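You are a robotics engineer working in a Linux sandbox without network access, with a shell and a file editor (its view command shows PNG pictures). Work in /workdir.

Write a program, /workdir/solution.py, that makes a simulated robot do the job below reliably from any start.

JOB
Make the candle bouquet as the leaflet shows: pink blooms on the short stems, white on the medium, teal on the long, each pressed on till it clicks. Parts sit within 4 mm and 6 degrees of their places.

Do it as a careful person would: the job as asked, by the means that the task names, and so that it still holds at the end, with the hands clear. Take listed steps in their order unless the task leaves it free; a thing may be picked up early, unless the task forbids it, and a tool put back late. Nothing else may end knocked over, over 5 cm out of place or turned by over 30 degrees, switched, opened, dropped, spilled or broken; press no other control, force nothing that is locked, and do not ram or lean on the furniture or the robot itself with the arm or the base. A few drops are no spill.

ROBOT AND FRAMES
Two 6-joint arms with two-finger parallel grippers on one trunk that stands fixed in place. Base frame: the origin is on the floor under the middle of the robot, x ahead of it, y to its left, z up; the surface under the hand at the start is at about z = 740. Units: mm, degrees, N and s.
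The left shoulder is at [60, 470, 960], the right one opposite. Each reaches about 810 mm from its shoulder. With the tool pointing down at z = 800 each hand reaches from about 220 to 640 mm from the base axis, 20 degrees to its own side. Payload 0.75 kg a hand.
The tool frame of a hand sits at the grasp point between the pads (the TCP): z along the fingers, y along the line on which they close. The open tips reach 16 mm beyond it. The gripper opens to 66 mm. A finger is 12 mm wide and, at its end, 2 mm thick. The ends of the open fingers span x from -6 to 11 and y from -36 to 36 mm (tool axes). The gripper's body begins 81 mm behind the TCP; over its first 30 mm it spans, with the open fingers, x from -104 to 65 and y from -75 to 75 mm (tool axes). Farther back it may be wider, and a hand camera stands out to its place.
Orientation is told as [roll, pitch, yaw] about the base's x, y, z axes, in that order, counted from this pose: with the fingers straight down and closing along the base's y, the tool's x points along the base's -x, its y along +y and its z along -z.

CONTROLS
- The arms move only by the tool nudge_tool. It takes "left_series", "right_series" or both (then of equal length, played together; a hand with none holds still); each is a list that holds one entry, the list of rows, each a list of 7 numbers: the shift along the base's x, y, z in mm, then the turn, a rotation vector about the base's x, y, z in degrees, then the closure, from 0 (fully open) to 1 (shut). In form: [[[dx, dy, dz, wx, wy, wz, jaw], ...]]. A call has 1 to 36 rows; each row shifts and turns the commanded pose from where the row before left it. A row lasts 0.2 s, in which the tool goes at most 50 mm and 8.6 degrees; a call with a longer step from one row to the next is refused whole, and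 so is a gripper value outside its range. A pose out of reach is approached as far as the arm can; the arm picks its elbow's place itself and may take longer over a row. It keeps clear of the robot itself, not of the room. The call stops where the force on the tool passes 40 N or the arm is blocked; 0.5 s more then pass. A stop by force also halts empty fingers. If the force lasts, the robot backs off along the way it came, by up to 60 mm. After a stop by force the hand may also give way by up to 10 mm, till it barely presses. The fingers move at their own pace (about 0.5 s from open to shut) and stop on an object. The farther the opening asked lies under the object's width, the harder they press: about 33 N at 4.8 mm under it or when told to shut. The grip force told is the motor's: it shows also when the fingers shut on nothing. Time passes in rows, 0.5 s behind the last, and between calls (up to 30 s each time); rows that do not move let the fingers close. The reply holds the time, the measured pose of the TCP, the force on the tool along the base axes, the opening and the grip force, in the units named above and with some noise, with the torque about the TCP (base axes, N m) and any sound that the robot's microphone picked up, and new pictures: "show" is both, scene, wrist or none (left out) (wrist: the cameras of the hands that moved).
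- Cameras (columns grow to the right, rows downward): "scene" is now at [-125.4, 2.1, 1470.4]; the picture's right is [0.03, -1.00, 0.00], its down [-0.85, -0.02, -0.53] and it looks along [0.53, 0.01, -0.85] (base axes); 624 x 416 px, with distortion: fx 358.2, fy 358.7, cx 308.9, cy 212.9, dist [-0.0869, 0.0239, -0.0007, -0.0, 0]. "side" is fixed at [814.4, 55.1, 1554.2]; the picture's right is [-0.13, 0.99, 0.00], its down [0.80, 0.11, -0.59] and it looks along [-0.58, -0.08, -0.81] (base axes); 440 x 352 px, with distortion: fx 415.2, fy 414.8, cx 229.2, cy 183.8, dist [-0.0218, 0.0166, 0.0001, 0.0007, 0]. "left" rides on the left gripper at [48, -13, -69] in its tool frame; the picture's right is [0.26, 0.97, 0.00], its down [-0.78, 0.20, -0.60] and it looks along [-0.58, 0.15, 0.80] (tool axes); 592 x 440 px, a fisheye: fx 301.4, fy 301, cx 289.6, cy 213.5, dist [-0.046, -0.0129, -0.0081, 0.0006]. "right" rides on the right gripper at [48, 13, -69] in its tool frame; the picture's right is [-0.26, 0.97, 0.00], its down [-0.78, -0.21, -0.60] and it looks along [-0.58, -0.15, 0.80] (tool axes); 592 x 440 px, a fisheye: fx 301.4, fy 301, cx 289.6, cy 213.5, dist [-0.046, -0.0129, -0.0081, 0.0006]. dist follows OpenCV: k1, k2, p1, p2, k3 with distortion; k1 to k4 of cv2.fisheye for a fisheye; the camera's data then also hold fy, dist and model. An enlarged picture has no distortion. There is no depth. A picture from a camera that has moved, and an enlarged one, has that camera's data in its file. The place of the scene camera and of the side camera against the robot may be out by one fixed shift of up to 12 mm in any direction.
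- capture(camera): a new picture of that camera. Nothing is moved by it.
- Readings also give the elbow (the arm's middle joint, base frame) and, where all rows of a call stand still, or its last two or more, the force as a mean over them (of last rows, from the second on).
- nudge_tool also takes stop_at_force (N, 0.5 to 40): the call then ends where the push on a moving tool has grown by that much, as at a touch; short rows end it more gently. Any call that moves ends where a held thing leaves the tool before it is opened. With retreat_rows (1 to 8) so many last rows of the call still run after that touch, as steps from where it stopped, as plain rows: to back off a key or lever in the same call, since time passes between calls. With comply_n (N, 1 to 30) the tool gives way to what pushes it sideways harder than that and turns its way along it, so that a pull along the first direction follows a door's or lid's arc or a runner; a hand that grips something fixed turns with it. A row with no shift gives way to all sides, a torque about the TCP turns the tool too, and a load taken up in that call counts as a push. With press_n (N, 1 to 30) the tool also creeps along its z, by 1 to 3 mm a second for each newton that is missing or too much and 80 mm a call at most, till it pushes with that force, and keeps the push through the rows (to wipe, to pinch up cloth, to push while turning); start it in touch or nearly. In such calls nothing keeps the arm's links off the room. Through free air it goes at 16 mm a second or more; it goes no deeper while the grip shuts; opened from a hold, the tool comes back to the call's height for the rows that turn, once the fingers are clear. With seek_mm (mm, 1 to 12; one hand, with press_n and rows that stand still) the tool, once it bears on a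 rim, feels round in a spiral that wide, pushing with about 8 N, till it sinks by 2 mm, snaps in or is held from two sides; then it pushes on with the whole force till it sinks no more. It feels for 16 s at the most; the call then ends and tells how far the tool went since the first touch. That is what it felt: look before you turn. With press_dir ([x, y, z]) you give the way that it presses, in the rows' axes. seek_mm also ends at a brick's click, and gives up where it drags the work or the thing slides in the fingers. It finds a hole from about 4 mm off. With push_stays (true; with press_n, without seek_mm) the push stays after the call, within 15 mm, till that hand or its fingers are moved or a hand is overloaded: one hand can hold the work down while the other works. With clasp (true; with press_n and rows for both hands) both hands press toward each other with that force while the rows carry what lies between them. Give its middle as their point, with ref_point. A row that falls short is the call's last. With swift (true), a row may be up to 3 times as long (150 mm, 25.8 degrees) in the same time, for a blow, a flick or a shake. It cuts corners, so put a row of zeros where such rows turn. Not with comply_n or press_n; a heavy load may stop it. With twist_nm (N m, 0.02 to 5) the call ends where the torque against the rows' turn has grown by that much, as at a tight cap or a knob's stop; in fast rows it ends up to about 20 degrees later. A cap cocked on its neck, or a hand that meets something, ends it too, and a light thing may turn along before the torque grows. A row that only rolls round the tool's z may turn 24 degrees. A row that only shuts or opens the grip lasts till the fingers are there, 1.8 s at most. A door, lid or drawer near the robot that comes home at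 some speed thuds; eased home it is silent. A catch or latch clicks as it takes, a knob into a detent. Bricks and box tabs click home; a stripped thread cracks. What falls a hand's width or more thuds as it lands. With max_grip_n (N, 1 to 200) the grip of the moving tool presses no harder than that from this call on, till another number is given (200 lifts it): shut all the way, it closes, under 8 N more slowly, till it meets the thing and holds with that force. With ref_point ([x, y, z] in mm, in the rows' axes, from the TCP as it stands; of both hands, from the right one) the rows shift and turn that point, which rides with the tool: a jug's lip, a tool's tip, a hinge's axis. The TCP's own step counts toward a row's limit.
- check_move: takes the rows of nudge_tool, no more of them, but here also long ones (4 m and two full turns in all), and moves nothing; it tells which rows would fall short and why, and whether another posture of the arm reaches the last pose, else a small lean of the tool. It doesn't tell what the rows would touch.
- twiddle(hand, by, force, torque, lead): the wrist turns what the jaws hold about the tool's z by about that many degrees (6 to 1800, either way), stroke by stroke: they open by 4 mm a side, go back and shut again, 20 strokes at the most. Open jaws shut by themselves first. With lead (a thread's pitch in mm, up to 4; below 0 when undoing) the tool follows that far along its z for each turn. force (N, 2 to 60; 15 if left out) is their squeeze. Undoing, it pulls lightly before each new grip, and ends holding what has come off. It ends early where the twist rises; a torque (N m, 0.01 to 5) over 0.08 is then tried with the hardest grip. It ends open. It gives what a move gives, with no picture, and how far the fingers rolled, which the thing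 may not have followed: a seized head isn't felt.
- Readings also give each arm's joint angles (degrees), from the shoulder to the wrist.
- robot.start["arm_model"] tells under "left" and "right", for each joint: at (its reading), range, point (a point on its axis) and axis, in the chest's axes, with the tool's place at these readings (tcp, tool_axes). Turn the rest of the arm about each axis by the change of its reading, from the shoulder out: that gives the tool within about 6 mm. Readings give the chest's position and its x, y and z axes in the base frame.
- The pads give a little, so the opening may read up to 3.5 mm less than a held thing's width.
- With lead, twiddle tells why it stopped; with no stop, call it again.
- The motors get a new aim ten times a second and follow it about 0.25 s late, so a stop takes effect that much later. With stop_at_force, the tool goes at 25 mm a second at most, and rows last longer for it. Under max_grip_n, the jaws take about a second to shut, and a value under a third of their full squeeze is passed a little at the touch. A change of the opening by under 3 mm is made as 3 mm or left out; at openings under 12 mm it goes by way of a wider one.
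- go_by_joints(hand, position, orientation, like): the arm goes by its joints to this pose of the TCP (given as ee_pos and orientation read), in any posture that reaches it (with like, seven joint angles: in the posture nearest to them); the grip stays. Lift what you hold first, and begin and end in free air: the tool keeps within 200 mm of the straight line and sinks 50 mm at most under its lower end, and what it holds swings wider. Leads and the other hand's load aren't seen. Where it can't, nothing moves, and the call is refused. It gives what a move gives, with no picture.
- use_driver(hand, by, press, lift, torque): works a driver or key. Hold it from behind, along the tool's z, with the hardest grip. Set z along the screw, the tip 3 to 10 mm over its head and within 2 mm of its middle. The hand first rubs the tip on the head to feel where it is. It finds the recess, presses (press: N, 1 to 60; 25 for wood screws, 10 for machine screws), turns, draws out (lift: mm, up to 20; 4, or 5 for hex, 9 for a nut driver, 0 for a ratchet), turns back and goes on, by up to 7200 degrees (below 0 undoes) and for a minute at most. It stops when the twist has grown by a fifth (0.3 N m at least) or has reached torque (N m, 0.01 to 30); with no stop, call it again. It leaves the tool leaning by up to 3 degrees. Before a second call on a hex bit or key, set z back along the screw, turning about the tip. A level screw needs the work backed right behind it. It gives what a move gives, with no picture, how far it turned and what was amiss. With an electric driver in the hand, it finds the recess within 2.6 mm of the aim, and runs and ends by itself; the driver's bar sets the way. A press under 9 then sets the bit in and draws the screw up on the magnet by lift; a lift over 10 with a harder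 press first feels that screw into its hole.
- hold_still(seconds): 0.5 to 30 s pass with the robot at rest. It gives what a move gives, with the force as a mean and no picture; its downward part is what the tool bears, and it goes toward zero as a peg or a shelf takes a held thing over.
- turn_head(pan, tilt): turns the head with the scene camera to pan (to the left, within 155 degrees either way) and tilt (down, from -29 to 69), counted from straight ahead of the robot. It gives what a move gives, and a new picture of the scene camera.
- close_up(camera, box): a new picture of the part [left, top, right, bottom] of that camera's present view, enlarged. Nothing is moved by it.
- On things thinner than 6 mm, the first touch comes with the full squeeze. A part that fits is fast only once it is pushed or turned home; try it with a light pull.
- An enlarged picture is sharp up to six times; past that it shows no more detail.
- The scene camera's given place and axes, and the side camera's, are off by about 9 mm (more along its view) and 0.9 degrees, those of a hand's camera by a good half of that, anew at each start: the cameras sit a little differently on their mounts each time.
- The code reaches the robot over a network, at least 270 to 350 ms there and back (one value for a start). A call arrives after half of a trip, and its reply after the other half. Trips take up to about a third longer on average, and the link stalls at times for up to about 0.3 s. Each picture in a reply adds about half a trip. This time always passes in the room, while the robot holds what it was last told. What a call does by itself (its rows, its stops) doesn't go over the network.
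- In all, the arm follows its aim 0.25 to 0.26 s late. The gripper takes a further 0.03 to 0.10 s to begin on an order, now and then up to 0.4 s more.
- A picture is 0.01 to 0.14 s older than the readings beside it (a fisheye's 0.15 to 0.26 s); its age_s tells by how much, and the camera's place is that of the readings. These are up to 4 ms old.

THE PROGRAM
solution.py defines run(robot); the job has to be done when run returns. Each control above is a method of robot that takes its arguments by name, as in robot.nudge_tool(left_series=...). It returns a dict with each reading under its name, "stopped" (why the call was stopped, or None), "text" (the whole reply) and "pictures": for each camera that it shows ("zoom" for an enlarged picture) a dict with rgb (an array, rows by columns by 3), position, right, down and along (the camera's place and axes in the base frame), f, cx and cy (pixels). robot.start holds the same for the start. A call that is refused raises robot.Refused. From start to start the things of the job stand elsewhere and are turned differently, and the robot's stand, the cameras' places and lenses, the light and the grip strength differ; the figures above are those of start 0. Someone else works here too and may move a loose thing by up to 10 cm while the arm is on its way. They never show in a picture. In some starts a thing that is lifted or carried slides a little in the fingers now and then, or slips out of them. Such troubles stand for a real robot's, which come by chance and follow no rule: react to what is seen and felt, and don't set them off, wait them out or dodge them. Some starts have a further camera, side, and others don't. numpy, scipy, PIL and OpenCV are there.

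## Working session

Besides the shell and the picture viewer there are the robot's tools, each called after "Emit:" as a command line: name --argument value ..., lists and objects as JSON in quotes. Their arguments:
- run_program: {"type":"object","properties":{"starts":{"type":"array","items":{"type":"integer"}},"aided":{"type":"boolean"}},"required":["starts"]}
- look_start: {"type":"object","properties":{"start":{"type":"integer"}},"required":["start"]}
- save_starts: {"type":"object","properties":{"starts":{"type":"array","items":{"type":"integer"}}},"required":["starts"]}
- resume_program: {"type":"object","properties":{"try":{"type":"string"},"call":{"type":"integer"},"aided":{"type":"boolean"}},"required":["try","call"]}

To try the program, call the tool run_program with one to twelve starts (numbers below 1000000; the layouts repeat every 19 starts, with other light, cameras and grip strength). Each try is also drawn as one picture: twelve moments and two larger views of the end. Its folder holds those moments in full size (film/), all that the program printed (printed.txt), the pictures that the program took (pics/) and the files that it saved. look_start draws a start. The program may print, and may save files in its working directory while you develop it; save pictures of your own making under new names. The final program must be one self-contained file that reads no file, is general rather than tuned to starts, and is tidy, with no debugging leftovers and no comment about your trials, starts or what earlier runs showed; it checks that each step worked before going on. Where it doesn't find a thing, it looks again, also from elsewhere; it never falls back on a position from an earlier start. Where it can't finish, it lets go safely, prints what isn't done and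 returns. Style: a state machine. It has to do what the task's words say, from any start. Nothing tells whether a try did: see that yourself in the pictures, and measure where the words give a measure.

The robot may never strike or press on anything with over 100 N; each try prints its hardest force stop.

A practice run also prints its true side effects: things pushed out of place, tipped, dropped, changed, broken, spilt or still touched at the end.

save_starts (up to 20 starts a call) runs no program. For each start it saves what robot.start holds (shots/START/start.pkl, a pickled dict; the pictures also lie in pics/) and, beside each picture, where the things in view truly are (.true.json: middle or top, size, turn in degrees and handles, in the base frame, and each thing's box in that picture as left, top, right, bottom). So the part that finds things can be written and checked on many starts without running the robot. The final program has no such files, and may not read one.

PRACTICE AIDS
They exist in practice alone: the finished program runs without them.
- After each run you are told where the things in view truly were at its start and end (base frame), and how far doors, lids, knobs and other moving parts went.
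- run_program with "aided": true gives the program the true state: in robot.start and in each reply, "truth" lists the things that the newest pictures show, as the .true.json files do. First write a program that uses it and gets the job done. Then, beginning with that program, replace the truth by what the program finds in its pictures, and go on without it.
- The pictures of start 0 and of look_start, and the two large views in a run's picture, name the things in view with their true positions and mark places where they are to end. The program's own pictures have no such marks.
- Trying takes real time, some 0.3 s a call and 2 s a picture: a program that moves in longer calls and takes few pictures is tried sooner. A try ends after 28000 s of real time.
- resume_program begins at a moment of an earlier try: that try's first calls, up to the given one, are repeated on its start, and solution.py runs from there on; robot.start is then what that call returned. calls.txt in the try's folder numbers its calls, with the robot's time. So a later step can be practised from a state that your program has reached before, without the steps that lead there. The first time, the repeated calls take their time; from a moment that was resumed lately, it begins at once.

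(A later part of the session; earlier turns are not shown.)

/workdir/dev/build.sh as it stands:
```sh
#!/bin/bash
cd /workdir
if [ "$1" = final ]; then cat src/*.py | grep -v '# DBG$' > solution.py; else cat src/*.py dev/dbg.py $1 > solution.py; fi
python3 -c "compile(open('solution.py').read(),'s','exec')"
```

View /tmp/m.png

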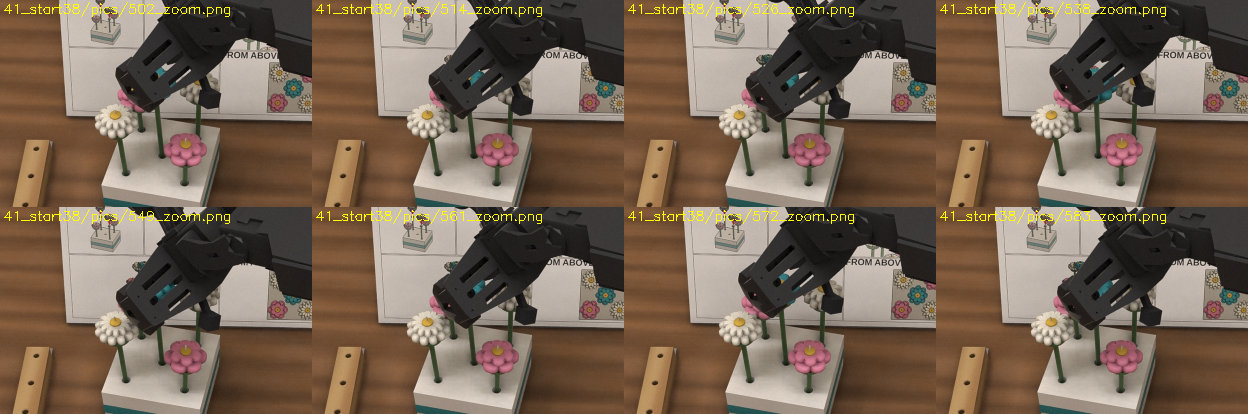

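```bash
cd /workdir; grep -n -B32 -A6 "Trouble" runs/040_start79/notes.txt | grep -vE "\] planter|survey|errors" | cut -c1-210; echo; grep -n -B14 -A3 "Trouble" runs/040_start1019/notes.txt | cut -c1-230; echo;  grep -n -B10 -A6 "Trouble" runs/040_start1015/notes.txt | cut -c1-230
```

```text
256-[255 484s] station 2 seen [445.43 154.79 743.61] planned [451.7 164.  745. ] miss [1.73 1.59 1.21 0.83 0.41 0.4 ] trim [0.08 1.08 0.93]
257-[257 486s] stem [-0.3   1.21 -0.22  0.27  0.2   0.  ] 141 0.95 [0.75 0.9  0.05 0.48 0.4  1.  ]
258-[257 486s] station 2 seen [445.44 155.58 743.39] planned [451.7 164.  745. ] miss [ 0.34  0.08  0.79  0.13  0.09 -0.4 ] trim [0.04 0.75 0.96]
259-[258 490s] width 5.7
260-[261 495s] == PLANT
263-[267 507s] stem [ 0.52 -2.32 -0.65 -2.84  0.9  -0.03] 181 0.84 [0.12 0.14 0.2  0.25 0.23 1.  ]
264-[267 507s] drift [-2.1   2.02  2.88] share 0.84 trim [ 2.32 -0.54 -0.38]
265-[267 507s]    stem error [ 0.68 -0.49  0.63] tilt 11.68 11
266-[267 507s] miss 70.0 [-2.    2.05 41.91] 11.68
269-[271 513s] stem [ 0.27 -0.43 -0.6  -0.22  0.32 -0.02] 159 0.74 [0.09 0.13 0.17 0.23 0.14 1.  ]
270-[271 513s] drift [-2.32  1.95  2.29] share 0.74 trim [ 2.66 -0.47 -0.57]
271-[271 513s]    stem error [0.45 0.27 0.51] tilt 5.85 6
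272-[271 513s] miss 28.0 [-1.2   1.36 39.84] 5.85
275-[274 516s] stem [-0.13 -0.56 -0.5   0.67 -0.    0.01] 194 0.89 [0.07 0.11 0.14 0.19 0.09 1.  ]
276-[274 516s] drift [-2.46  1.34  1.8 ] share 0.89 trim [ 2.24 -0.   -0.32]
277-[274 516s]    stem error [-0.12 -0.08 -0.2 ] tilt 1.74 2
278-[274 516s] miss 7.0 [-1.13  0.04 21.83] 1.74
281-[277 519s] stem [ 0.16 -0.29  0.21 -0.52 -0.24 -0.  ] 189 0.87 [0.06 0.09 0.13 0.14 0.1  1.  ]
282-[277 519s] drift [-2.67  1.86  2.01] share 0.87 trim [ 2.42 -0.53 -0.44]
283-[277 519s]    stem error [-0.11  0.51  0.9 ] tilt 0.69 0
284-[277 519s] miss 7.0 [-0.21  0.02 -0.09] 0.69
285-[278 523s] sink -10.0 [ 3.91 -4.15 10.23] [-6.2  6.6  6.9]
286-[279 525s] sink -10.0 [ 4.47 -4.54 10.13] [-5.   6.4 10. ]
287-[280 527s] sink -10.0 [ 1.1  -1.56  5.5 ] [ 2.5 -4.5 14. ]
288:[280 527s] Trouble: the stem doesn't go into its hole
289-[280 527s] == RECOVER
290-[284 534s] == SURVEY
294-[291 546s] == PLAN

60-[59 122s] stem [-0.82  0.5   0.02  0.86  0.73 -0.  ] 190 0.97 [0.28 0.23 0.1  0.18 0.21 1.  ]
61-[59 122s] standing 0.02
62-[59 122s] == SURVEY
63-[62 135s] planter [-0.05  0.    0.06  0.01  0.01 -0.01] 208 1.0
64-[64 135s] survey planter [409.13  24.66] 1.8 rack [315.8 254. ] 0 leaflet (array([597., 117.]), 3) [('p', 400, -160), ('p', 290, -48), ('w', 394, 158), ('w', 320, -122), ('t', 518, -116)]
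65-[65 135s]    errors [('pl', [6, -5]), ('lo', [5, -5]), ('pi', [4, -5]), ('pi', [6, -4]), ('wh', [6, -5]), ('wh', [5, -5]), ('te', [5, -6])]
66-[65 135s] == PLAN
67-[65 135s] move short left ('slot', 1) 4 50.0 -60.65 -103.69 1.58
68-[65 135s] == FETCH
69-[69 153s] rack shift [ -6. -30.  -5.] 2.75
70-[69 153s] stem [-5.76  7.53  3.72 -4.17 -1.34  0.  ] 102 0.97 [1.44 2.45 0.56 1.43 0.85 1.  ]
71-[69 153s] station 0 seen [346.33 240.89 738.88] planned [361.1 254.  745. ] miss [-13.07 -14.12  -6.12  -4.38  -1.25   0.58] trim [ 3.79  3.29 -1.64]
72-[71 156s] stem [-2.09  4.53  1.65  0.36 -0.47 -0.  ] 97 0.93 [1.   1.28 0.19 0.87 0.68 1.  ]
73-[71 156s] station 1 seen [344.78 243.99 744.23] planned [361.1 254.  745. ] miss [  8.73 -16.55 -46.97   0.46  -0.2   -0.13] trim [ 4.15  3.21 -2.1 ]
74:[74 162s] Trouble: the left arm's move ended early: out of reach
75-[74 162s] == RECOVER
76-[77 166s] == SURVEY
77-[80 176s] planter [ 0.04  0.    0.01  0.01 -0.   -0.  ] 208 1.0

404-[398 725s] == SURVEY
405-[401 736s] planter [ 0.05  0.    0.1   0.06  0.03 -0.01] 127 0.84
406-[403 736s] survey planter [424.21  13.39] 3.4 rack [312.8 260. ] 0 leaflet (array([611.,  61.]), 16) [('t', 290, 32)]
407-[404 736s]    errors [('pl', [2, 0]), ('te', [2, 1])]
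408-[404 736s] == PLAN
409-[404 736s] move teal right ('loose', 0) 0 25.0 65.38 48.0 1.28
410-[404 736s] == FETCH
411-[407 748s] bloom [-3.4  -5.05  7.03  0.22  0.49 -0.  ] 71 0.95 [0.75 1.03 0.81 1.15 1.13 1.  ]
412-[407 748s] station 0 seen [289.85  30.87 741.76] planned [290.  32. 740.] miss [0.22 0.99 0.86 0.36 0.4  0.02] trim [ 0.77  0.96 -0.19]
413-[407 748s] station 1 seen [289.85  30.87 741.76] planned [290.  32. 740.] miss [  8.55  19.17 -39.14   0.36   0.4    0.02] trim [ 0.77  0.96 -0.19]
414:[410 752s] Trouble: the teal part isn't seen ahead of the fingers
415-[410 752s] == RECOVER
416-[413 757s] == SURVEY
417-[416 765s] planter [-0.06  0.    0.07  0.06  0.03  0.  ] 126 0.83
418-[418 765s] survey planter [424.15  13.39] 3.5 rack [312.8 260. ] 0 leaflet (array([611.,  61.]), 16) [('t', 250, -30)]
419-[419 765s]    errors [('pl', [2, 0]), ('te', [2, 1])]
420-[419 765s] == PLAN
```

```bash
cd /workdir && cat src/f_plan.py
```

```text
# ---------------------------------------------------------------- what is where, and how to get at it

PLATFORM = Solid(Pose([-130, 0, 633]), (314, 900, 214))  # the robot's own, with the margin that the arms keep
TABLE_TOP = Solid(Pose([500, 0, TABLE_Z - 100]), (1000, 1500, 100))
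STEM_GRIP = {kind: length - 34.0 for kind, length in STEM_LENGTH.items()}
BLOOM_GRIP, BLOOM_OPENING, STEM_OPENING, STEM_RELEASE = 21.0, 57.0, 26.0, 18.0
STEM_TILTS, BLOOM_TILTS = np.arange(30.0, 71.0, 5.0), np.arange(20.0, 51.0, 5.0)
SHIFT_TILTS = np.r_[-45.0:-9.0:5.0, 0.0:56.0:5.0]
SINK_DEPTHS = (34.0, 25.0, 16.0)
HOVER = 7.0
CAMERA_AXIS = {hand: unit(np.array([-48.0, 13.0 * SIDE[hand], 69.0])) for hand in HANDS}
CAMERA_DISTANCE = 85.0
NO_WAY = 1000.0


class Table:
    """What is known of the things on the table."""

    def __init__(self):
        self.planter = self.leaflet = self.rack = None
        self.racked = dict(enumerate(RACK_ORDER))
        self.loose = {}
        self.planted, self.crowned = {}, set()
        self.failed = []

    def slot(self, index):
        return self.rack([index * RACK_PITCH, 0, 0])

    def stem_foot(self, hole):
        return self.planter(HOLES[hole] - HOLE_DEPTH * UP)

    def seat(self, hole):
        """Where the bloom's socket ends up on the stem in this hole."""
        return self.stem_foot(hole) + (STEM_LENGTH[self.planted[hole]] - PEG_LENGTH) * UP

    def free_holes(self):
        return [hole for hole in range(len(HOLES)) if hole not in self.planted]

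    def has(self, part, hole):
        return hole in (self.planted if part in STEM_LENGTH else self.crowned)

    def spare(self, part):
        """How many parts of this kind are neither in the rack nor on the planter."""
        if part in STEM_LENGTH:
            return RACK_ORDER.count(part) - [*self.racked.values(), *self.planted.values()].count(part)
        return [BLOOM_FOR[kind] for kind in RACK_ORDER].count(part) - [BLOOM_FOR[self.planted[hole]] for hole in self.crowned].count(part)

    def hides(self, point, eye, margin=0.0, but=None):
        """Whether the bouquet or a fixture stands in the line of sight."""
        return any(solid.hides(point, eye, margin) for solid in self.fixtures()[1:] + self.bouquet(but))

    def note_blooms(self, view):
        """Takes in the blooms that a picture shows on the table, and keeps those known in places that it doesn't show."""

        def unseen(foot, margin):
            return self.hides(foot + DISC_HEIGHT * UP, view.cam.p, margin) or not view.shows(view.project(foot + DISC_HEIGHT * UP), margin)

        def printed(foot):
            behind, aside, _ = self.leaflet.inv()(foot)
            return behind > -15 and abs(aside) < LEAFLET_HALF

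        blooms = [(colour, foot) for colour, foot in find_blooms(view) if not unseen(foot, 0) and not (self.leaflet and printed(foot))]
        blooms += [(colour, foot) for colour, foot in self.loose.values()
                   if unseen(foot, 14) and all(np.linalg.norm(foot - other) > BLOOM_RADIUS for _, other in blooms)]
        self.loose = {index: (colour, foot) for index, (colour, foot) in enumerate(blooms)
                      if [other for other, _ in blooms[:index]].count(colour) < self.spare(colour)}

    def highest(self):
        """The height of the bouquet so far."""
        tops = [self.seat(hole)[2] + (WICK_HEIGHT if hole in self.crowned else PEG_LENGTH) for hole in self.planted]
        return max([self.planter.p[2]] + tops)

    def sources(self, part):
        """Name and foot of each part of this kind that waits to be used."""
        if part in STEM_LENGTH:
            return {("slot", index): self.slot(index) for index, kind in self.racked.items() if kind == part}
        return {("loose", index): foot for index, (colour, foot) in self.loose.items() if colour == part}

    def bouquet(self, but=None):
        solids = [Solid(self.planter.shifted(-PLANTER_HEIGHT / 2 * UP), (PLANTER_HALF, PLANTER_HALF, PLANTER_HEIGHT / 2))]
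        solids += [column(self.stem_foot(hole), STEM_LENGTH[kind], 6) for hole, kind in self.planted.items() if ("hole", hole) != but]
        return solids + [solid for hole in self.crowned if ("hole", hole) != but for solid in bloom_solids(self.seat(hole))]

    def fixtures(self):
        solids = [PLATFORM]
        if self.rack:
            middle = self.rack @ Pose([2 * RACK_PITCH, 0, RACK_HEIGHT / 2 - RACK_FLOOR])
            solids.append(Solid(middle, (2 * RACK_PITCH + 28, 18, RACK_HEIGHT / 2)))
        if self.leaflet:
            face = self.leaflet @ Pose(R=rot([0, LEAFLET_LEAN, 0])) @ Pose([5, 0, LEAFLET_HEIGHT / 2])
            solids.append(Solid(face, (5, LEAFLET_HALF, LEAFLET_HEIGHT / 2)))
        return solids

    def solids(self, but=None):
        solids = [TABLE_TOP] + self.fixtures() + (self.bouquet(but) if self.planter else [])
        if self.rack:
            solids += [column(self.slot(index), STEM_LENGTH[kind], 6) for index, kind in self.racked.items() if ("slot", index) != but]
        return solids + [solid for index, (_, foot) in self.loose.items() if ("loose", index) != but for solid in bloom_solids(foot)]

    def take(self, source):
        (self.racked if source[0] == "slot" else self.loose).pop(source[1], None)

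    def put(self, part, hole):
        if part in STEM_LENGTH:
            self.planted[hole] = part
        else:
            self.crowned.add(hole)


def grip_height(part):
    return STEM_GRIP.get(part, BLOOM_GRIP)


class Approach:
    """Stations of a part's foot and of the hand that goes with it, as (mm back, mm up, lean, wanted clearance).

    The first and the last lie in free air. At the first the fingers may be opened wider, to see past them.
    """

    def __init__(self, part, foot, stations, opening, but=None, first_opening=None):
        self.height, self.foot, self.stations, self.but = grip_height(part), foot, np.array(stations, float), but
        self.opening, self.first_opening = opening, first_opening or opening

    def tool(self, stations, azimuth, tilt, foot=None):
        """The tool's pose at some stations, for one attitude or many. With a tilt below 0 the camera is on the far side."""
        back, up, lean = stations[..., 0], stations[..., 1], np.radians(stations[..., 2])
        back, up = back + self.height * np.sin(lean), up + self.height * np.cos(lean)
        R = attitude(azimuth + 180 * (tilt < 0), tilt + stations[..., 2])
        point = (self.foot if foot is None else foot) - back[..., None] * heading(azimuth) + up[..., None] * UP
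        return Pose(np.broadcast_to(point, R.shape[:-1]), R)

    def rate(self, hand, table, tilts, eye=None):
        """The lowest cost and its azimuth for each tilt; eye wants to see below the fingers."""
        turns = np.r_[-90.0:-41.0:7.5, -40.0:41.0:5.0, 45.0:91.0:7.5]
        azimuths = azimuth_of(self.foot - SHOULDER[hand]) + turns
        path = np.vstack([self.stations[:1]] + [np.linspace(a, b, int(np.ceil(np.hypot(*(b - a)[:2]) / 22)) + 1)[1:]
                                                for a, b in zip(self.stations, self.stations[1:])])
        poses = self.tool(path, azimuths[:, None], tilts[:, None, None])
        q = inverse(hand, poses)
        spare, wrist = spare_reach(hand, poses).min(axis=-1), np.nan_to_num(q[..., 4]).min(axis=-1)
        usable = reaches(hand, poses).all(axis=-1)
        strain = 3 * ramp(spare, 35, 0) ** 2 + 3 * ramp(wrist, 27, 10) ** 2 + ramp(q[..., 1].max(axis=-1), 64, 69)
        cost = np.where(usable, strain + 0.5 * (turns / 60) ** 2, NO_WAY)
        for name, visit in table.failed:
            if name == hand and np.linalg.norm(visit.approach.foot - self.foot) < 15:
                cost += 0.7 + 2.5 * ramp(np.abs(wrap(azimuths - visit.azimuth)), 25, 0) * ramp(np.abs(tilts - visit.tilt), 25, 0)[:, None]
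        if self.but and self.but[0] == "slot" and len(table.racked) > 1:
            cost += 3 * ramp(np.abs(wrap(azimuths - azimuth_of(table.rack.R[:, 0]), 180)), 35, 15)  # along the row, stems hide each other
        if usable.any():
            spheres = np.array([hand_spheres(hand, self.first_opening)] + [hand_spheres(hand, self.opening)] * (len(path) - 1))
            centres, radii = swept_spheres(hand, spheres, Pose(poses.p[usable], poses.R[usable]), q[usable])
            for solid in table.solids(self.but):
                if solid.distance(self.foot) < 380:
                    gap = (solid.distance(centres) - radii).min(axis=-1)
                    lack = np.maximum(0.45 * path[:, 3] - 3 - gap, 0).max(axis=-1)
                    cost[usable] += 4 * (ramp(gap / path[:, 3], 1, 0) ** 2).max(axis=-1) + 3 * lack + NO_WAY * (lack > 7)
            if eye is not None:
                toward = centres[:, np.abs(path[:, 1] - HOVER).argmin(), None] - (self.foot + np.linspace(5, 50, 4)[:, None, None] * UP)
                in_the_way = np.linalg.norm(np.cross(toward, unit(eye - self.foot)), axis=-1) < radii + 4
                cost[usable] += 3 * in_the_way.any(axis=-1).mean(axis=-1)
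        return cost.min(axis=1), azimuths[cost.argmin(axis=1)]


def pick_approach(part, source, foot):
    if part in STEM_LENGTH:
        return Approach(part, foot, [(50, 65, 0, 30), (26, 14, 0, 14), (0, 0, 0, 12), (0, 60, 0, 12)], STEM_OPENING, source, FULL_OPENING)
    return Approach(part, foot, [(20, 65, 0, 30), (0, 25, 0, 12), (0, 0, 0, 10), (0, 60, 0, 12)], BLOOM_OPENING, source, FULL_OPENING)


def stem_lean(height):
    """A stem comes down leaning back a little, which leaves the arm more reach."""
    return 0.1 * max(height - HOVER, 0)


def place_approaches(table, part, hole):
    if part not in STEM_LENGTH:
        stations = [(10, PEG_LENGTH + 42, 0, 28), (0, PEG_LENGTH + 14, 0, 14), (0, 0, 0, 10), (12, 30, 0, 12), (20, 55, 0, 14)]
        return [Approach(part, table.seat(hole), stations, BLOOM_OPENING, ("hole", hole))]
    entry = max(table.highest() - table.planter.p[2] + 20, 45)
    return [Approach(part, table.planter(HOLES[hole]),
                     [(0, entry, stem_lean(entry), 28), (0, HOVER, 0, 14), (0, -depth, 0, 10), (24, 16 - depth, 0, 10), (50, 40, 0, 14)],
                     STEM_RELEASE, ("hole", hole)) for depth in SINK_DEPTHS]


class Visit:
    """An approach with the attitude chosen for it."""

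    def __init__(self, approach, azimuth, tilt):
        self.approach, self.azimuth, self.tilt = approach, azimuth, tilt

    def tool(self, station, foot=None):
        return self.approach.tool(self.approach.stations[station], self.azimuth, self.tilt, foot)


class Move:
    """How one hand takes a part and puts it down in a hole, on a stem, or (with no hole) on the table."""

    def __init__(self, cost, hand, part, source, hole, pick, place):
        self.cost, self.hand, self.part, self.source, self.hole, self.pick, self.place = cost, hand, part, source, hole, pick, place


def cheapest_move(table, part, hole, sources, places, eye=None):
    """The hand leans by the same tilt at both ends, so the part stays upright."""
    tilts, best_tilt = (STEM_TILTS, 38) if part in STEM_LENGTH else (SHIFT_TILTS if hole is None else BLOOM_TILTS, 30)
    best = None
    for hand in HANDS:
        picks = [(source, pick_approach(part, source, foot)) for source, foot in sources.items()]
        picks = [(source, pick, *pick.rate(hand, table, tilts)) for source, pick in picks]
        picks = [entry for entry in picks if entry[2].min() < NO_WAY]
        for rank, place in enumerate(places if picks else ()):
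            placing, place_azimuths = place.rate(hand, table, tilts, eye)
            placing += (rank if hole is not None else 0.1 * rank) + ((np.abs(tilts) - best_tilt) / 20) ** 2 + (tilts < 0)
            for source, pick, picking, pick_azimuths in picks:
                i = np.argmin(picking + placing)
                if picking[i] + placing[i] < (best.cost if best else NO_WAY):
                    best = Move(picking[i] + placing[i], hand, part, source, hole,
                                Visit(pick, pick_azimuths[i], tilts[i]), Visit(place, place_azimuths[i], tilts[i]))
    return best


def plan_move(table, part, hole, eye):
    return cheapest_move(table, part, hole, table.sources(part), place_approaches(table, part, hole), eye if part in STEM_LENGTH else None)


def plan_placing(table, move, eye):
    """A new way for the part in the hand to its hole, with the tilt at which it was taken; None if there is none."""
    best, best_cost = None, NO_WAY
    for rank, place in enumerate(place_approaches(table, move.part, move.hole)):
        (cost,), (azimuth,) = place.rate(move.hand, table, np.array([move.pick.tilt]), eye if move.part in STEM_LENGTH else None)
        if cost + rank < best_cost:
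            best, best_cost = Visit(place, azimuth, move.pick.tilt), cost + rank
    return best


def plan_steps(table, steps, eye):
    """For what is left of these steps: each part with its move (None where there is no way) and the table before it."""
    plan = []
    for part, holes in steps:
        options = []
        for order in itertools.permutations([hole for hole in holes if not table.has(part, hole)]):
            state, entries = table, []
            for hole in order:
                move = plan_move(state, part, hole, eye)
                entries.append((part, move, state))
                state = copy.deepcopy(state)
                if move:
                    state.take(move.source)
                state.put(part, hole)
            options.append((plan_cost(entries) + bool(entries and not entries[0][1]), entries, state))
        _, entries, table = min(options, key=lambda option: option[0])
        plan += entries
    return plan


def plan_cost(plan):
    return sum(move.cost if move else NO_WAY for _, move, _ in plan)


def leaflet_steps(diagonal):
    """Part and holes of each step; the short stems take this diagonal of the planter."""
    crossing = next(other for other in DIAGONALS if other != diagonal)
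    return [("short", diagonal), ("pink", diagonal), ("medium", crossing), ("white", crossing), ("long", [0]), ("teal", [0])]


def plan_shift(table, source):
    """A move of a bloom to a free place on the table from which it is easy to take on to the planter."""
    part, foot = table.loose[source[1]]
    spots = table_grid(20.0, TABLE_Z).reshape(-1, 3)
    room = np.min([solid.distance(spots + 20 * UP) for solid in table.solids(source)[1:]], axis=0)
    far = np.array([np.linalg.norm((spots - SHOULDER[hand])[:, :2], axis=1) for hand in HANDS])
    awkward = ramp(room, 110, 40) * 3 + ramp(far.max(axis=0), 520, 700) * 2 + np.linalg.norm(spots - table.planter.p, axis=1) / 300
    behind, aside, _ = (spots - table.planter.p).T
    awkward[(room < 55) | (spots[:, 0] < 250) | (behind > 30) | (np.abs(aside) > 230)] = NO_WAY
    awkward[np.linalg.norm(spots - foot, axis=1) < 50] = NO_WAY
    stations = [(10, 60, 0, 30), (0, 14, 0, 14), (0, 0, 0, 10), (0, 18, 0, 10), (20, 60, 0, 14)]
    places = [Approach(part, spots[i], stations, BLOOM_OPENING, source) for i in np.argsort(awkward)[:24:3] if awkward[i] < NO_WAY]
    return cheapest_move(table, part, None, {source: foot}, places)


def plan_watch(hand, solids, targets, other_eyes, tried, margin):
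    """A tool pose from which the hand's camera sees the targets across the other eyes' lines of sight; None if there is none."""
    choices = np.meshgrid(np.arange(-80.0, 81.0, 8.0), np.arange(0.0, 33.0, 8.0), [230.0, 270.0, 320.0])
    turns, tilts, distances = (choice.ravel() for choice in choices)
    R = attitude(azimuth_of(targets[0] - SHOULDER[hand]) + turns, tilts)
    sight = R @ CAMERA_AXIS[hand]
    eyes = targets[0] + 20 * UP - distances[:, None] * sight
    usable = reaches(hand, Pose(eyes + CAMERA_DISTANCE * sight, R))
    if not usable.any():
        return None
    eyes, sight, poses = eyes[usable], sight[usable], Pose((eyes + CAMERA_DISTANCE * sight)[usable], R[usable])
    q = inverse(hand, poses)
    cost = 2 * ramp(spare_reach(hand, poses), 30, 0) ** 2 + ramp(q[:, 4], 25, 10)
    cost += ((tilts[usable] - 16) / 20) ** 2 + distances[usable] / 150
    centres, radii = swept_spheres(hand, hand_spheres(hand, FULL_OPENING), poses, q)
    hidden = np.zeros((len(eyes), len(targets)), bool)
    for solid in solids:
        gap = (solid.distance(centres) - radii).min(axis=-1)
        cost += 3 * ramp(gap, 2 * margin, margin) ** 2 + NO_WAY * (gap < margin)
        hidden |= solid.hides(np.broadcast_to(targets, hidden.shape + (3,)), eyes[:, None, None], 3.0)
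    cost += 8 * hidden.mean(axis=1)
    for eye in tried:
        cost += 5 * ramp(np.linalg.norm(eyes - eye, axis=1), 90, 0)
    for eye in other_eyes:
        other = unit(targets[0] - eye)
        cost += 6 * (unit(sight[:, :2]) @ unit(other[:2])) ** 2
    toward = centres[:, None] - targets[:, None]
    for eye in other_eyes[:1]:
        cost += 6 * (np.linalg.norm(np.cross(toward, unit(eye - targets[0])), axis=-1) < radii + 10).any(axis=-1).mean(axis=-1)
    return Pose(poses.p[cost.argmin()], poses.R[cost.argmin()]) if cost.min() < NO_WAY else None


def lifted(hand, q, height):
    """Joint angles that raise the hand, drawn toward the shoulder as far as the arm's length needs it."""
    pose = forward(hand, q).shifted(height * UP)
    inward = unit((SHOULDER[hand] - wrist_of(pose)) * [1, 1, 0])
    for back in range(0, 200, 10):
        if spare_reach(hand, pose.shifted(back * inward)) > 10 and reaches(hand, pose.shifted(back * inward)):
            return inverse(hand, pose.shifted(back * inward))
    return q


def plan_route(hand, start, goal, spheres, solids, margin=35.0):
    """Joint angles to swing through, so that the arm and its load keep clear of the solids on the way from start to goal."""
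    best, best_lack = None, np.inf
    for lifts in sorted(itertools.product((0, 50, 110, 180), repeat=2), key=sum):
        stops = [lifted(hand, q, lift) for q, lift in zip((start, goal), lifts) if lift] + [goal]
        q = np.vstack([np.linspace(a, b, int(np.abs(b - a).max() / 1.5) + 3) for a, b in zip([start] + stops, stops)])
        poses = [forward(hand, waypoint) for waypoint in q]
        poses = Pose([pose.p for pose in poses], [pose.R for pose in poses])
        centres, radii = swept_spheres(hand, spheres, poses, q)
        gone = np.r_[0, np.cumsum(np.linalg.norm(np.diff(poses.p, axis=0), axis=1))]
        gaps = np.array([(solid.distance(centres) - radii).min(axis=-1) for solid in solids])
        wanted = np.minimum(margin, np.minimum(gaps[:, :1] + 0.15 * gone, gaps[:, -1:] + 0.15 * (gone[-1] - gone)) - 4)
        lack = (wanted - gaps).max()
        if lack < best_lack:
            best, best_lack = stops, lack
        if lack <= 0:
            break
    if best_lack > 0.55 * margin:
        raise Trouble(f"the {hand} arm has no free way")
    return best
```

```bash
cd /workdir && dev/build.sh final && python3 dev/lint.py; grep -nE "note\(|sketch|DBG|_truth|open\(|pickle" solution.py; awk 'length>140{print FILENAME": "FNR": "length}' solution.py; grep -n "#" solution.py | grep -v "^.*# -----" | cut -c1-170; cp solution.py dev/solution_final_v10.py
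```

```text
unused def prepare 1462
unused def survey 1538
unused def inspect 1559
unused def fetch 1618
unused def plant 1673
unused def crown 1711
unused def set_down 1761
unused def give_up 1811
1908 lines; longest 139 over140 0
104:STIFFNESS = np.array([1.15, 4.2, 6.4, 0.6, 1.8, 0.6])  # N m per degree
106:STEM_SQUEEZE, BLOOM_SQUEEZE = 20.0, 23.5  # N; wax doesn't bear the full squeeze
553:RACK_HEIGHT = RACK_FLOOR + SLOT_DEPTH + 10.0  # with some room over it
558:FINGER_EDGES = [((-5.05, 0.25, 16), (-21.9, 4.8, -32.8), (-1, -1, 0), 16),  # back, flank and tip: ends, way outward, points
783:PLATFORM = Solid(Pose([-130, 0, 633]), (314, 900, 214))  # the robot's own, with the margin that the arms keep
928:            cost += 3 * ramp(np.abs(wrap(azimuths - azimuth_of(table.rack.R[:, 0]), 180)), 35, 15)  # along the row, stems hide each other
1411:        self.mishaps = (Trouble, robot.Refused, ValueError)  # a fit to a useless picture ends in ValueError
1423:    # ---- getting about
1460:    # ---- looking
1572:    # ---- choosing
1616:    # ---- handling
1797:    # ---- trouble
```

Emit:
run_program --starts '[86,87,88,89,90,91,92,93,94,95,96,97]'

```text
start 86: the program ran to its end; ended at 777 s after 438 calls; force stops 0; side effects: none; picture: runs/042_start86/film.png
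truly, at the start (base frame, mm): planter block middle [421.0, 66.0, 770.0], turned -9.0 degrees; short stem middle [260.0, 260.0, 792.0], turned -90.0 degrees; short stem middle [305.0, 260.0, 792.0], turned -90.0 degrees; medium stem middle [349.0, 260.0, 807.0], turned -90.0 degrees; medium stem middle [396.0, 261.0, 807.0], turned -90.0 degrees; long stem middle [442.0, 259.0, 822.0], turned -90.0 degrees; pink bloom candle middle [218.0, 154.0, 753.0], turned -109.0 degrees; pink bloom candle middle [264.0, 1.0, 753.0], turned 20.0 degrees; white bloom candle middle [373.0, -199.0, 753.0], turned 41.0 degrees; white bloom candle middle [263.0, -131.0, 753.0], turned -23.0 degrees; teal bloom candle middle [411.0, -80.0, 753.0], turned -136.0 degrees; bouquet leaflet middle [652.0, 136.0, 873.0], turned -82.0 degrees
truly, at the end (base frame, mm): planter block middle [421.0, 66.0, 770.0], turned -9.0 degrees; short stem middle [462.0, 96.0, 807.0], turned -85.0 degrees; short stem middle [380.0, 36.0, 807.0], turned -100.0 degrees; medium stem middle [391.0, 106.0, 822.0], turned -101.0 degrees; medium stem middle [450.0, 25.0, 822.0], turned -102.0 degrees; long stem middle [422.0, 65.0, 837.0], turned -93.0 degrees; pink bloom candle middle [461.0, 96.0, 858.0], turned -20.0 degrees; pink bloom candle middle [379.0, 35.0, 858.0], turned -24.0 degrees; white bloom candle middle [390.0, 105.0, 888.0], turned 91.0 degrees; white bloom candle middle [449.0, 26.0, 888.0], turned 30.0 degrees; teal bloom candle middle [423.0, 63.0, 918.0], turned -87.0 degrees; silicone plug middle [450.0, -613.0, 753.0], turned -90.0 degrees; silicone plug middle [522.0, -613.0, 753.0], turned -90.0 degrees; silicone plug middle [450.0, -685.0, 753.0], turned -90.0 degrees
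The bouquet is finished.

start 87: the program ran to its end; ended at 864 s after 470 calls; force stops 0; side effects: none; picture: runs/042_start87/film.png
truly, at the start (base frame, mm): planter block middle [393.0, 165.0, 770.0], turned -88.0 degrees; short stem middle [310.0, 260.0, 792.0], turned -90.0 degrees; short stem middle [355.0, 260.0, 792.0], turned -90.0 degrees; medium stem middle [399.0, 260.0, 807.0], turned -90.0 degrees; medium stem middle [446.0, 261.0, 807.0], turned -90.0 degrees; long stem middle [492.0, 259.0, 822.0], turned -90.0 degrees; pink bloom candle middle [272.0, 119.0, 753.0], turned 57.0 degrees; pink bloom candle middle [465.0, -46.0, 753.0], turned -68.0 degrees; white bloom candle middle [296.0, 4.0, 753.0], turned 78.0 degrees; white bloom candle middle [351.0, -90.0, 753.0], turned -46.0 degrees; teal bloom candle middle [500.0, -220.0, 753.0], turned -62.0 degrees; bouquet leaflet middle [698.0, 136.0, 873.0], turned -85.0 degrees
truly, at the end (base frame, mm): planter block middle [393.0, 165.0, 770.0], turned -88.0 degrees; short stem middle [428.0, 202.0, 807.0], turned 15.0 degrees; short stem middle [358.0, 127.0, 807.0], turned -99.0 degrees; medium stem middle [356.0, 199.0, 822.0], turned -95.0 degrees; medium stem middle [429.0, 131.0, 822.0], turned -94.0 degrees; long stem middle [392.0, 164.0, 837.0], turned -87.0 degrees; pink bloom candle middle [429.0, 201.0, 858.0], turned -9.0 degrees; pink bloom candle middle [358.0, 125.0, 858.0], turned -14.0 degrees; white bloom candle middle [427.0, 132.0, 888.0], turned 132.0 degrees; white bloom candle middle [358.0, 198.0, 888.0], turned 18.0 degrees; teal bloom candle middle [390.0, 163.0, 918.0], turned -5.0 degrees; silicone plug middle [500.0, -613.0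, 753.0], turned -90.0 degrees
Trouble: the pink part isn't where it was seen
The bouquet is finished.

start 88: the program ran to its end; ended at 800 s after 452 calls; force stops 0; side effects: none; picture: runs/042_start88/film.png
truly, at the start (base frame, mm): planter block middle [403.0, 30.0, 770.0], turned -88.0 degrees; short stem middle [310.0, 260.0, 792.0], turned -90.0 degrees; short stem middle [355.0, 260.0, 792.0], turned -90.0 degrees; medium stem middle [399.0, 260.0, 807.0], turned -90.0 degrees; medium stem middle [446.0, 261.0, 807.0], turned -90.0 degrees; long stem middle [492.0, 259.0, 822.0], turned -90.0 degrees; pink bloom candle middle [284.0, -44.0, 753.0], turned -3.0 degrees; pink bloom candle middle [396.0, -155.0, 753.0], turned -100.0 degrees; white bloom candle middle [388.0, 163.0, 753.0], turned -133.0 degrees; white bloom candle middle [315.0, -117.0, 753.0], turned 177.0 degrees; teal bloom candle middle [513.0, -110.0, 753.0], turned 156.0 degrees; bouquet leaflet middle [685.0, 130.0, 873.0], turned -85.0 degrees
truly, at the end (base frame, mm): planter block middle [403.0, 30.0, 770.0], turned -88.0 degrees; short stem middle [368.0, -7.0, 807.0], turned -101.0 degrees; short stem middle [436.0, 68.0, 807.0], turned -125.0 degrees; medium stem middle [364.0, 65.0, 822.0], turned -112.0 degrees; medium stem middle [440.0, -3.0, 822.0], turned -98.0 degrees; long stem middle [403.0, 31.0, 837.0], turned -132.0 degrees; pink bloom candle middle [366.0, -8.0, 858.0], turned -68.0 degrees; pink bloom candle middle [435.0, 68.0, 858.0], turned -51.0 degrees; white bloom candle middle [362.0, 64.0, 888.0], turned 157.0 degrees; white bloom candle middle [440.0, -1.0, 888.0], turned 164.0 degrees; teal bloom candle middle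 [404.0, 33.0, 918.0], turned 139.0 degrees; silicone plug middle [500.0, -613.0, 753.0], turned -90.0 degrees
The bouquet is finished.

start 89: the program ran to its end; ended at 817 s after 449 calls; force stops 0; side effects: none; picture: runs/042_start89/film.png
truly, at the start (base frame, mm): planter block middle [495.0, -103.0, 770.0], turned 26.0 degrees; short stem middle [360.0, 110.0, 792.0], turned -90.0 degrees; short stem middle [405.0, 110.0, 792.0], turned -90.0 degrees; medium stem middle [449.0, 110.0, 807.0], turned -90.0 degrees; medium stem middle [496.0, 111.0, 807.0], turned -90.0 degrees; long stem middle [542.0, 109.0, 822.0], turned -90.0 degrees; pink bloom candle middle [356.0, -279.0, 753.0], turned -89.0 degrees; pink bloom candle middle [551.0, -267.0, 753.0], turned -165.0 degrees; white bloom candle middle [475.0, -273.0, 753.0], turned 68.0 degrees; white bloom candle middle [322.0, -387.0, 753.0], turned 128.0 degrees; teal bloom candle middle [451.0, -371.0, 753.0], turned 109.0 degrees; bouquet leaflet middle [732.0, -126.0, 873.0], turned -85.0 degrees
truly, at the end (base frame, mm): planter block middle [495.0, -102.0, 770.0], turned 27.0 degrees; short stem middle [446.0, -86.0, 807.0], turned -74.0 degrees; short stem middle [542.0, -118.0, 807.0], turned -101.0 degrees; medium stem middle [478.0, -150.0, 822.0], turned -55.0 degrees; medium stem middle [510.0, -55.0, 822.0], turned -84.0 degrees; long stem middle [494.0, -102.0, 837.0], turned -82.0 degrees; pink bloom candle middle [444.0, -87.0, 858.0], turned -74.0 degrees; pink bloom candle middle [541.0, -118.0, 858.0], turned -110.0 degrees; white bloom candle middle [509.0, -56.0, 888.0], turned 131.0 degrees; white bloom candle middle [476.0, -148.0, 888.0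], turned -156.0 degrees; teal bloom candle middle [492.0, -103.0, 918.0], turned 154.0 degrees
The bouquet is finished.

start 90: the program ran to its end; ended at 791 s after 437 calls; force stops 0; side effects: none; picture: runs/042_start90/film.png
truly, at the start (base frame, mm): planter block middle [312.0, -85.0, 770.0], turned -46.0 degrees; short stem middle [310.0, 160.0, 792.0], turned -90.0 degrees; short stem middle [355.0, 160.0, 792.0], turned -90.0 degrees; medium stem middle [399.0, 160.0, 807.0], turned -90.0 degrees; medium stem middle [446.0, 161.0, 807.0], turned -90.0 degrees; long stem middle [492.0, 159.0, 822.0], turned -90.0 degrees; pink bloom candle middle [461.0, 62.0, 753.0], turned 13.0 degrees; pink bloom candle middle [446.0, -122.0, 753.0], turned 30.0 degrees; white bloom candle middle [618.0, -259.0, 753.0], turned -176.0 degrees; white bloom candle middle [296.0, -248.0, 753.0], turned -34.0 degrees; teal bloom candle middle [405.0, -219.0, 753.0], turned 54.0 degrees; bouquet leaflet middle [687.0, 17.0, 873.0], turned -80.0 degrees
truly, at the end (base frame, mm): planter block middle [312.0, -85.0, 770.0], turned -46.0 degrees; short stem middle [261.0, -84.0, 807.0], turned -51.0 degrees; short stem middle [362.0, -86.0, 807.0], turned -98.0 degrees; medium stem middle [311.0, -137.0, 822.0], turned -105.0 degrees; medium stem middle [312.0, -33.0, 822.0], turned -103.0 degrees; long stem middle [311.0, -85.0, 837.0], turned -125.0 degrees; pink bloom candle middle [260.0, -83.0, 858.0], turned -9.0 degrees; pink bloom candle middle [361.0, -86.0, 858.0], turned -22.0 degrees; white bloom candle middle [310.0, -32.0, 888.0], turned -124.0 degrees; white bloom candle middle [309.0, -137.0, 888.0], turned -35.0 degrees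; teal bloom candle middle [309.0, -84.0, 918.0], turned 18.0 degrees
Trouble: the white part isn't where it was seen
The bouquet is finished.

start 91: the program ran to its end; ended at 808 s after 446 calls; force stops 0; side effects: none; picture: runs/042_start91/film.png
truly, at the start (base frame, mm): planter block middle [548.0, -65.0, 770.0], turned -24.0 degrees; short stem middle [410.0, 110.0, 792.0], turned -90.0 degrees; short stem middle [455.0, 110.0, 792.0], turned -90.0 degrees; medium stem middle [499.0, 110.0, 807.0], turned -90.0 degrees; medium stem middle [546.0, 111.0, 807.0], turned -90.0 degrees; long stem middle [592.0, 109.0, 822.0], turned -90.0 degrees; pink bloom candle middle [370.0, -10.0, 753.0], turned 130.0 degrees; pink bloom candle middle [624.0, -223.0, 753.0], turned 173.0 degrees; white bloom candle middle [419.0, -126.0, 753.0], turned 102.0 degrees; white bloom candle middle [422.0, -251.0, 753.0], turned 105.0 degrees; teal bloom candle middle [508.0, -285.0, 753.0], turned -136.0 degrees
truly, at the end (base frame, mm): planter block middle [548.0, -66.0, 770.0], turned -24.0 degrees; short stem middle [499.0, -84.0, 807.0], turned -99.0 degrees; short stem middle [595.0, -47.0, 807.0], turned -5.0 degrees; medium stem middle [565.0, -114.0, 822.0], turned -90.0 degrees; medium stem middle [529.0, -18.0, 822.0], turned -84.0 degrees; long stem middle [547.0, -66.0, 837.0], turned -87.0 degrees; pink bloom candle middle [594.0, -46.0, 858.0], turned 133.0 degrees; pink bloom candle middle [498.0, -84.0, 858.0], turned 166.0 degrees; white bloom candle middle [563.0, -115.0, 888.0], turned 123.0 degrees; white bloom candle middle [527.0, -18.0, 888.0], turned 89.0 degrees; teal bloom candle middle [545.0, -68.0, 918.0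], turned -84.0 degrees
Trouble: the pink part isn't where it was seen
The bouquet is finished.

start 92: the program ran to its end; ended at 833 s after 435 calls; force stops 0; side effects: none; picture: runs/042_start92/film.png
truly, at the start (base frame, mm): planter block middle [289.0, -103.0, 770.0], turned 77.0 degrees; short stem middle [310.0, 60.0, 792.0], turned -90.0 degrees; short stem middle [355.0, 60.0, 792.0], turned -90.0 degrees; medium stem middle [399.0, 60.0, 807.0], turned -90.0 degrees; medium stem middle [446.0, 61.0, 807.0], turned -90.0 degrees; long stem middle [492.0, 59.0, 822.0], turned -90.0 degrees; pink bloom candle middle [496.0, -289.0, 753.0], turned -94.0 degrees; pink bloom candle middle [486.0, -419.0, 753.0], turned 167.0 degrees; white bloom candle middle [352.0, -270.0, 753.0], turned 84.0 degrees; white bloom candle middle [306.0, -363.0, 753.0], turned -29.0 degrees; teal bloom candle middle [438.0, -9.0, 753.0], turned 131.0 degrees; bouquet leaflet middle [675.0, -87.0, 873.0], turned -100.0 degrees
truly, at the end (base frame, mm): planter block middle [289.0, -103.0, 770.0], turned 77.0 degrees; short stem middle [246.0, -129.0, 807.0], turned 17.0 degrees; short stem middle [332.0, -77.0, 807.0], turned -39.0 degrees; medium stem middle [316.0, -145.0, 822.0], turned -54.0 degrees; medium stem middle [261.0, -60.0, 822.0], turned -108.0 degrees; long stem middle [287.0, -102.0, 837.0], turned -110.0 degrees; pink bloom candle middle [332.0, -78.0, 858.0], turned 6.0 degrees; pink bloom candle middle [247.0, -129.0, 858.0], turned -139.0 degrees; white bloom candle middle [317.0, -143.0, 888.0], turned 102.0 degrees; white bloom candle middle [260.0, -62.0, 888.0], turned -40.0 degrees; teal bloom candle middle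 [286.0, -101.0, 918.0], turned 106.0 degrees
The bouquet is finished.

start 93: the program ran to its end; ended at 774 s after 440 calls; force stops 0; side effects: none; picture: runs/042_start93/film.png
truly, at the start (base frame, mm): planter block middle [420.0, -9.0, 770.0], turned 6.0 degrees; short stem middle [360.0, 210.0, 792.0], turned -90.0 degrees; short stem middle [405.0, 210.0, 792.0], turned -90.0 degrees; medium stem middle [449.0, 210.0, 807.0], turned -90.0 degrees; medium stem middle [496.0, 211.0, 807.0], turned -90.0 degrees; long stem middle [542.0, 209.0, 822.0], turned -90.0 degrees; pink bloom candle middle [562.0, 33.0, 753.0], turned 26.0 degrees; pink bloom candle middle [593.0, -271.0, 753.0], turned 91.0 degrees; white bloom candle middle [311.0, 140.0, 753.0], turned 2.0 degrees; white bloom candle middle [366.0, -158.0, 753.0], turned -121.0 degrees; teal bloom candle middle [403.0, -255.0, 753.0], turned -170.0 degrees
truly, at the end (base frame, mm): planter block middle [420.0, -9.0, 770.0], turned 6.0 degrees; short stem middle [452.0, 31.0, 807.0], turned 175.0 degrees; short stem middle [388.0, -48.0, 807.0], turned -105.0 degrees; medium stem middle [381.0, 23.0, 822.0], turned -101.0 degrees; medium stem middle [459.0, -41.0, 822.0], turned -96.0 degrees; long stem middle [420.0, -8.0, 837.0], turned -80.0 degrees; pink bloom candle middle [451.0, 29.0, 858.0], turned 29.0 degrees; pink bloom candle middle [386.0, -48.0, 858.0], turned 132.0 degrees; white bloom candle middle [458.0, -43.0, 888.0], turned -8.0 degrees; white bloom candle middle [382.0, 22.0, 888.0], turned -94.0 degrees; teal bloom candle middle [420.0, -8.0, 918.0], turned 170.0 degrees
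The bouquet is finished.

start 94: the program ran to its end; ended at 795 s after 452 calls; force stops 0; side effects: none; picture: runs/042_start94/film.png
truly, at the start (base frame, mm): planter block middle [449.0, 42.0, 770.0], turned 159.0 degrees; short stem middle [310.0, 160.0, 792.0], turned -90.0 degrees; short stem middle [355.0, 160.0, 792.0], turned -90.0 degrees; medium stem middle [399.0, 160.0, 807.0], turned -90.0 degrees; medium stem middle [446.0, 161.0, 807.0], turned -90.0 degrees; long stem middle [492.0, 159.0, 822.0], turned -90.0 degrees; pink bloom candle middle [271.0, 48.0, 753.0], turned 70.0 degrees; pink bloom candle middle [439.0, -317.0, 753.0], turned 119.0 degrees; white bloom candle middle [268.0, -51.0, 753.0], turned -11.0 degrees; white bloom candle middle [291.0, -250.0, 753.0], turned 85.0 degrees; teal bloom candle middle [320.0, -149.0, 753.0], turned 96.0 degrees; bouquet leaflet middle [655.0, 5.0, 873.0], turned -89.0 degrees
truly, at the end (base frame, mm): planter block middle [449.0, 42.0, 770.0], turned 159.0 degrees; short stem middle [428.0, 90.0, 807.0], turned -75.0 degrees; short stem middle [470.0, -5.0, 807.0], turned -105.0 degrees; medium stem middle [402.0, 22.0, 822.0], turned -111.0 degrees; medium stem middle [495.0, 62.0, 822.0], turned -74.0 degrees; long stem middle [449.0, 42.0, 837.0], turned -100.0 degrees; pink bloom candle middle [469.0, -6.0, 858.0], turned 21.0 degrees; pink bloom candle middle [428.0, 91.0, 858.0], turned -174.0 degrees; white bloom candle middle [494.0, 61.0, 888.0], turned 44.0 degrees; white bloom candle middle [401.0, 24.0, 888.0], turned 63.0 degrees; teal bloom candle middle [450.0, 41.0, 918.0], turned 120.0 degrees
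The bouquet is finished.

start 95: the program ran to its end; ended at 787 s after 442 calls; force stops 0; side effects: none; picture: runs/042_start95/film.png
truly, at the start (base frame, mm): planter block middle [455.0, 44.0, 770.0], turned 79.0 degrees; short stem middle [310.0, 210.0, 792.0], turned -90.0 degrees; short stem middle [355.0, 210.0, 792.0], turned -90.0 degrees; medium stem middle [399.0, 210.0, 807.0], turned -90.0 degrees; medium stem middle [445.0, 211.0, 807.0], turned -90.0 degrees; long stem middle [492.0, 209.0, 822.0], turned -90.0 degrees; pink bloom candle middle [309.0, -139.0, 753.0], turned 49.0 degrees; pink bloom candle middle [421.0, -117.0, 753.0], turned -10.0 degrees; white bloom candle middle [251.0, 26.0, 753.0], turned 3.0 degrees; white bloom candle middle [506.0, -233.0, 753.0], turned -73.0 degrees; teal bloom candle middle [316.0, -26.0, 753.0], turned 175.0 degrees
truly, at the end (base frame, mm): planter block middle [455.0, 44.0, 770.0], turned 79.0 degrees; short stem middle [412.0, 17.0, 807.0], turned -95.0 degrees; short stem middle [497.0, 73.0, 807.0], turned -85.0 degrees; medium stem middle [427.0, 86.0, 822.0], turned -90.0 degrees; medium stem middle [483.0, 1.0, 822.0], turned -68.0 degrees; long stem middle [454.0, 43.0, 837.0], turned -91.0 degrees; pink bloom candle middle [495.0, 73.0, 858.0], turned 81.0 degrees; pink bloom candle middle [412.0, 18.0, 858.0], turned 39.0 degrees; white bloom candle middle [483.0, 0.0, 888.0], turned -61.0 degrees; white bloom candle middle [428.0, 84.0, 888.0], turned -10.0 degrees; teal bloom candle middle [453.0, 42.0, 918.0], turned 132.0 degrees
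The bouquet is finished.

start 96: the program ran to its end; ended at 808 s after 430 calls; force stops 0; side effects: none; picture: runs/042_start96/film.png
truly, at the start (base frame, mm): planter block middle [433.0, -36.0, 770.0], turned -71.0 degrees; short stem middle [310.0, 110.0, 792.0], turned -90.0 degrees; short stem middle [355.0, 110.0, 792.0], turned -90.0 degrees; medium stem middle [399.0, 110.0, 807.0], turned -90.0 degrees; medium stem middle [446.0, 111.0, 807.0], turned -90.0 degrees; long stem middle [492.0, 109.0, 822.0], turned -90.0 degrees; pink bloom candle middle [288.0, 57.0, 753.0], turned 89.0 degrees; pink bloom candle middle [316.0, -294.0, 753.0], turned -59.0 degrees; white bloom candle middle [315.0, -380.0, 753.0], turned 61.0 degrees; white bloom candle middle [492.0, -243.0, 753.0], turned 107.0 degrees; teal bloom candle middle [338.0, -189.0, 753.0], turned -82.0 degrees; bouquet leaflet middle [708.0, -82.0, 873.0], turned -74.0 degrees
truly, at the end (base frame, mm): planter block middle [433.0, -36.0, 770.0], turned -71.0 degrees; short stem middle [478.0, -59.0, 807.0], turned -173.0 degrees; short stem middle [387.0, -14.0, 807.0], turned -79.0 degrees; medium stem middle [411.0, -83.0, 822.0], turned -78.0 degrees; medium stem middle [455.0, 10.0, 822.0], turned -81.0 degrees; long stem middle [432.0, -36.0, 837.0], turned -71.0 degrees; pink bloom candle middle [385.0, -14.0, 858.0], turned 58.0 degrees; pink bloom candle middle [477.0, -58.0, 858.0], turned -94.0 degrees; white bloom candle middle [411.0, -85.0, 888.0], turned 28.0 degrees; white bloom candle middle [453.0, 10.0, 888.0], turned 160.0 degrees; teal bloom candle middle [430.0, -36.0, 918.0], turned -119.0 degrees
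The bouquet is finished.

start 97: the program ran to its end; ended at 851 s after 479 calls; force stops 0; side effects: none; picture: runs/042_start97/film.png
truly, at the start (base frame, mm): planter block middle [443.0, -61.0, 770.0], turned 86.0 degrees; short stem middle [360.0, 160.0, 792.0], turned -90.0 degrees; short stem middle [405.0, 160.0, 792.0], turned -90.0 degrees; medium stem middle [449.0, 160.0, 807.0], turned -90.0 degrees; medium stem middle [495.0, 161.0, 807.0], turned -90.0 degrees; long stem middle [542.0, 159.0, 822.0], turned -90.0 degrees; pink bloom candle middle [558.0, 10.0, 753.0], turned -102.0 degrees; pink bloom candle middle [460.0, -272.0, 753.0], turned 138.0 degrees; white bloom candle middle [400.0, 50.0, 753.0], turned 100.0 degrees; white bloom candle middle [576.0, -63.0, 753.0], turned 86.0 degrees; teal bloom candle middle [313.0, -206.0, 753.0], turned -66.0 degrees; bouquet leaflet middle [739.0, -27.0, 873.0], turned -97.0 degrees
truly, at the end (base frame, mm): planter block middle [443.0, -61.0, 770.0], turned 86.0 degrees; short stem middle [404.0, -94.0, 807.0], turned -87.0 degrees; short stem middle [481.0, -28.0, 807.0], turned -84.0 degrees; medium stem middle [476.0, -100.0, 822.0], turned -88.0 degrees; medium stem middle [409.0, -21.0, 822.0], turned -93.0 degrees; long stem middle [443.0, -62.0, 837.0], turned -93.0 degrees; pink bloom candle middle [402.0, -94.0, 858.0], turned -113.0 degrees; pink bloom candle middle [482.0, -29.0, 858.0], turned 177.0 degrees; white bloom candle middle [409.0, -20.0, 888.0], turned 128.0 degrees; white bloom candle middle [475.0, -101.0, 888.0], turned 22.0 degrees; teal bloom candle middle [443.0, -64.0, 918.0], turned -81.0 degrees
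Trouble: the left arm's move ended early: out of reach
Trouble: the left arm's move ended early: out of reach
The bouquet is finished.
```

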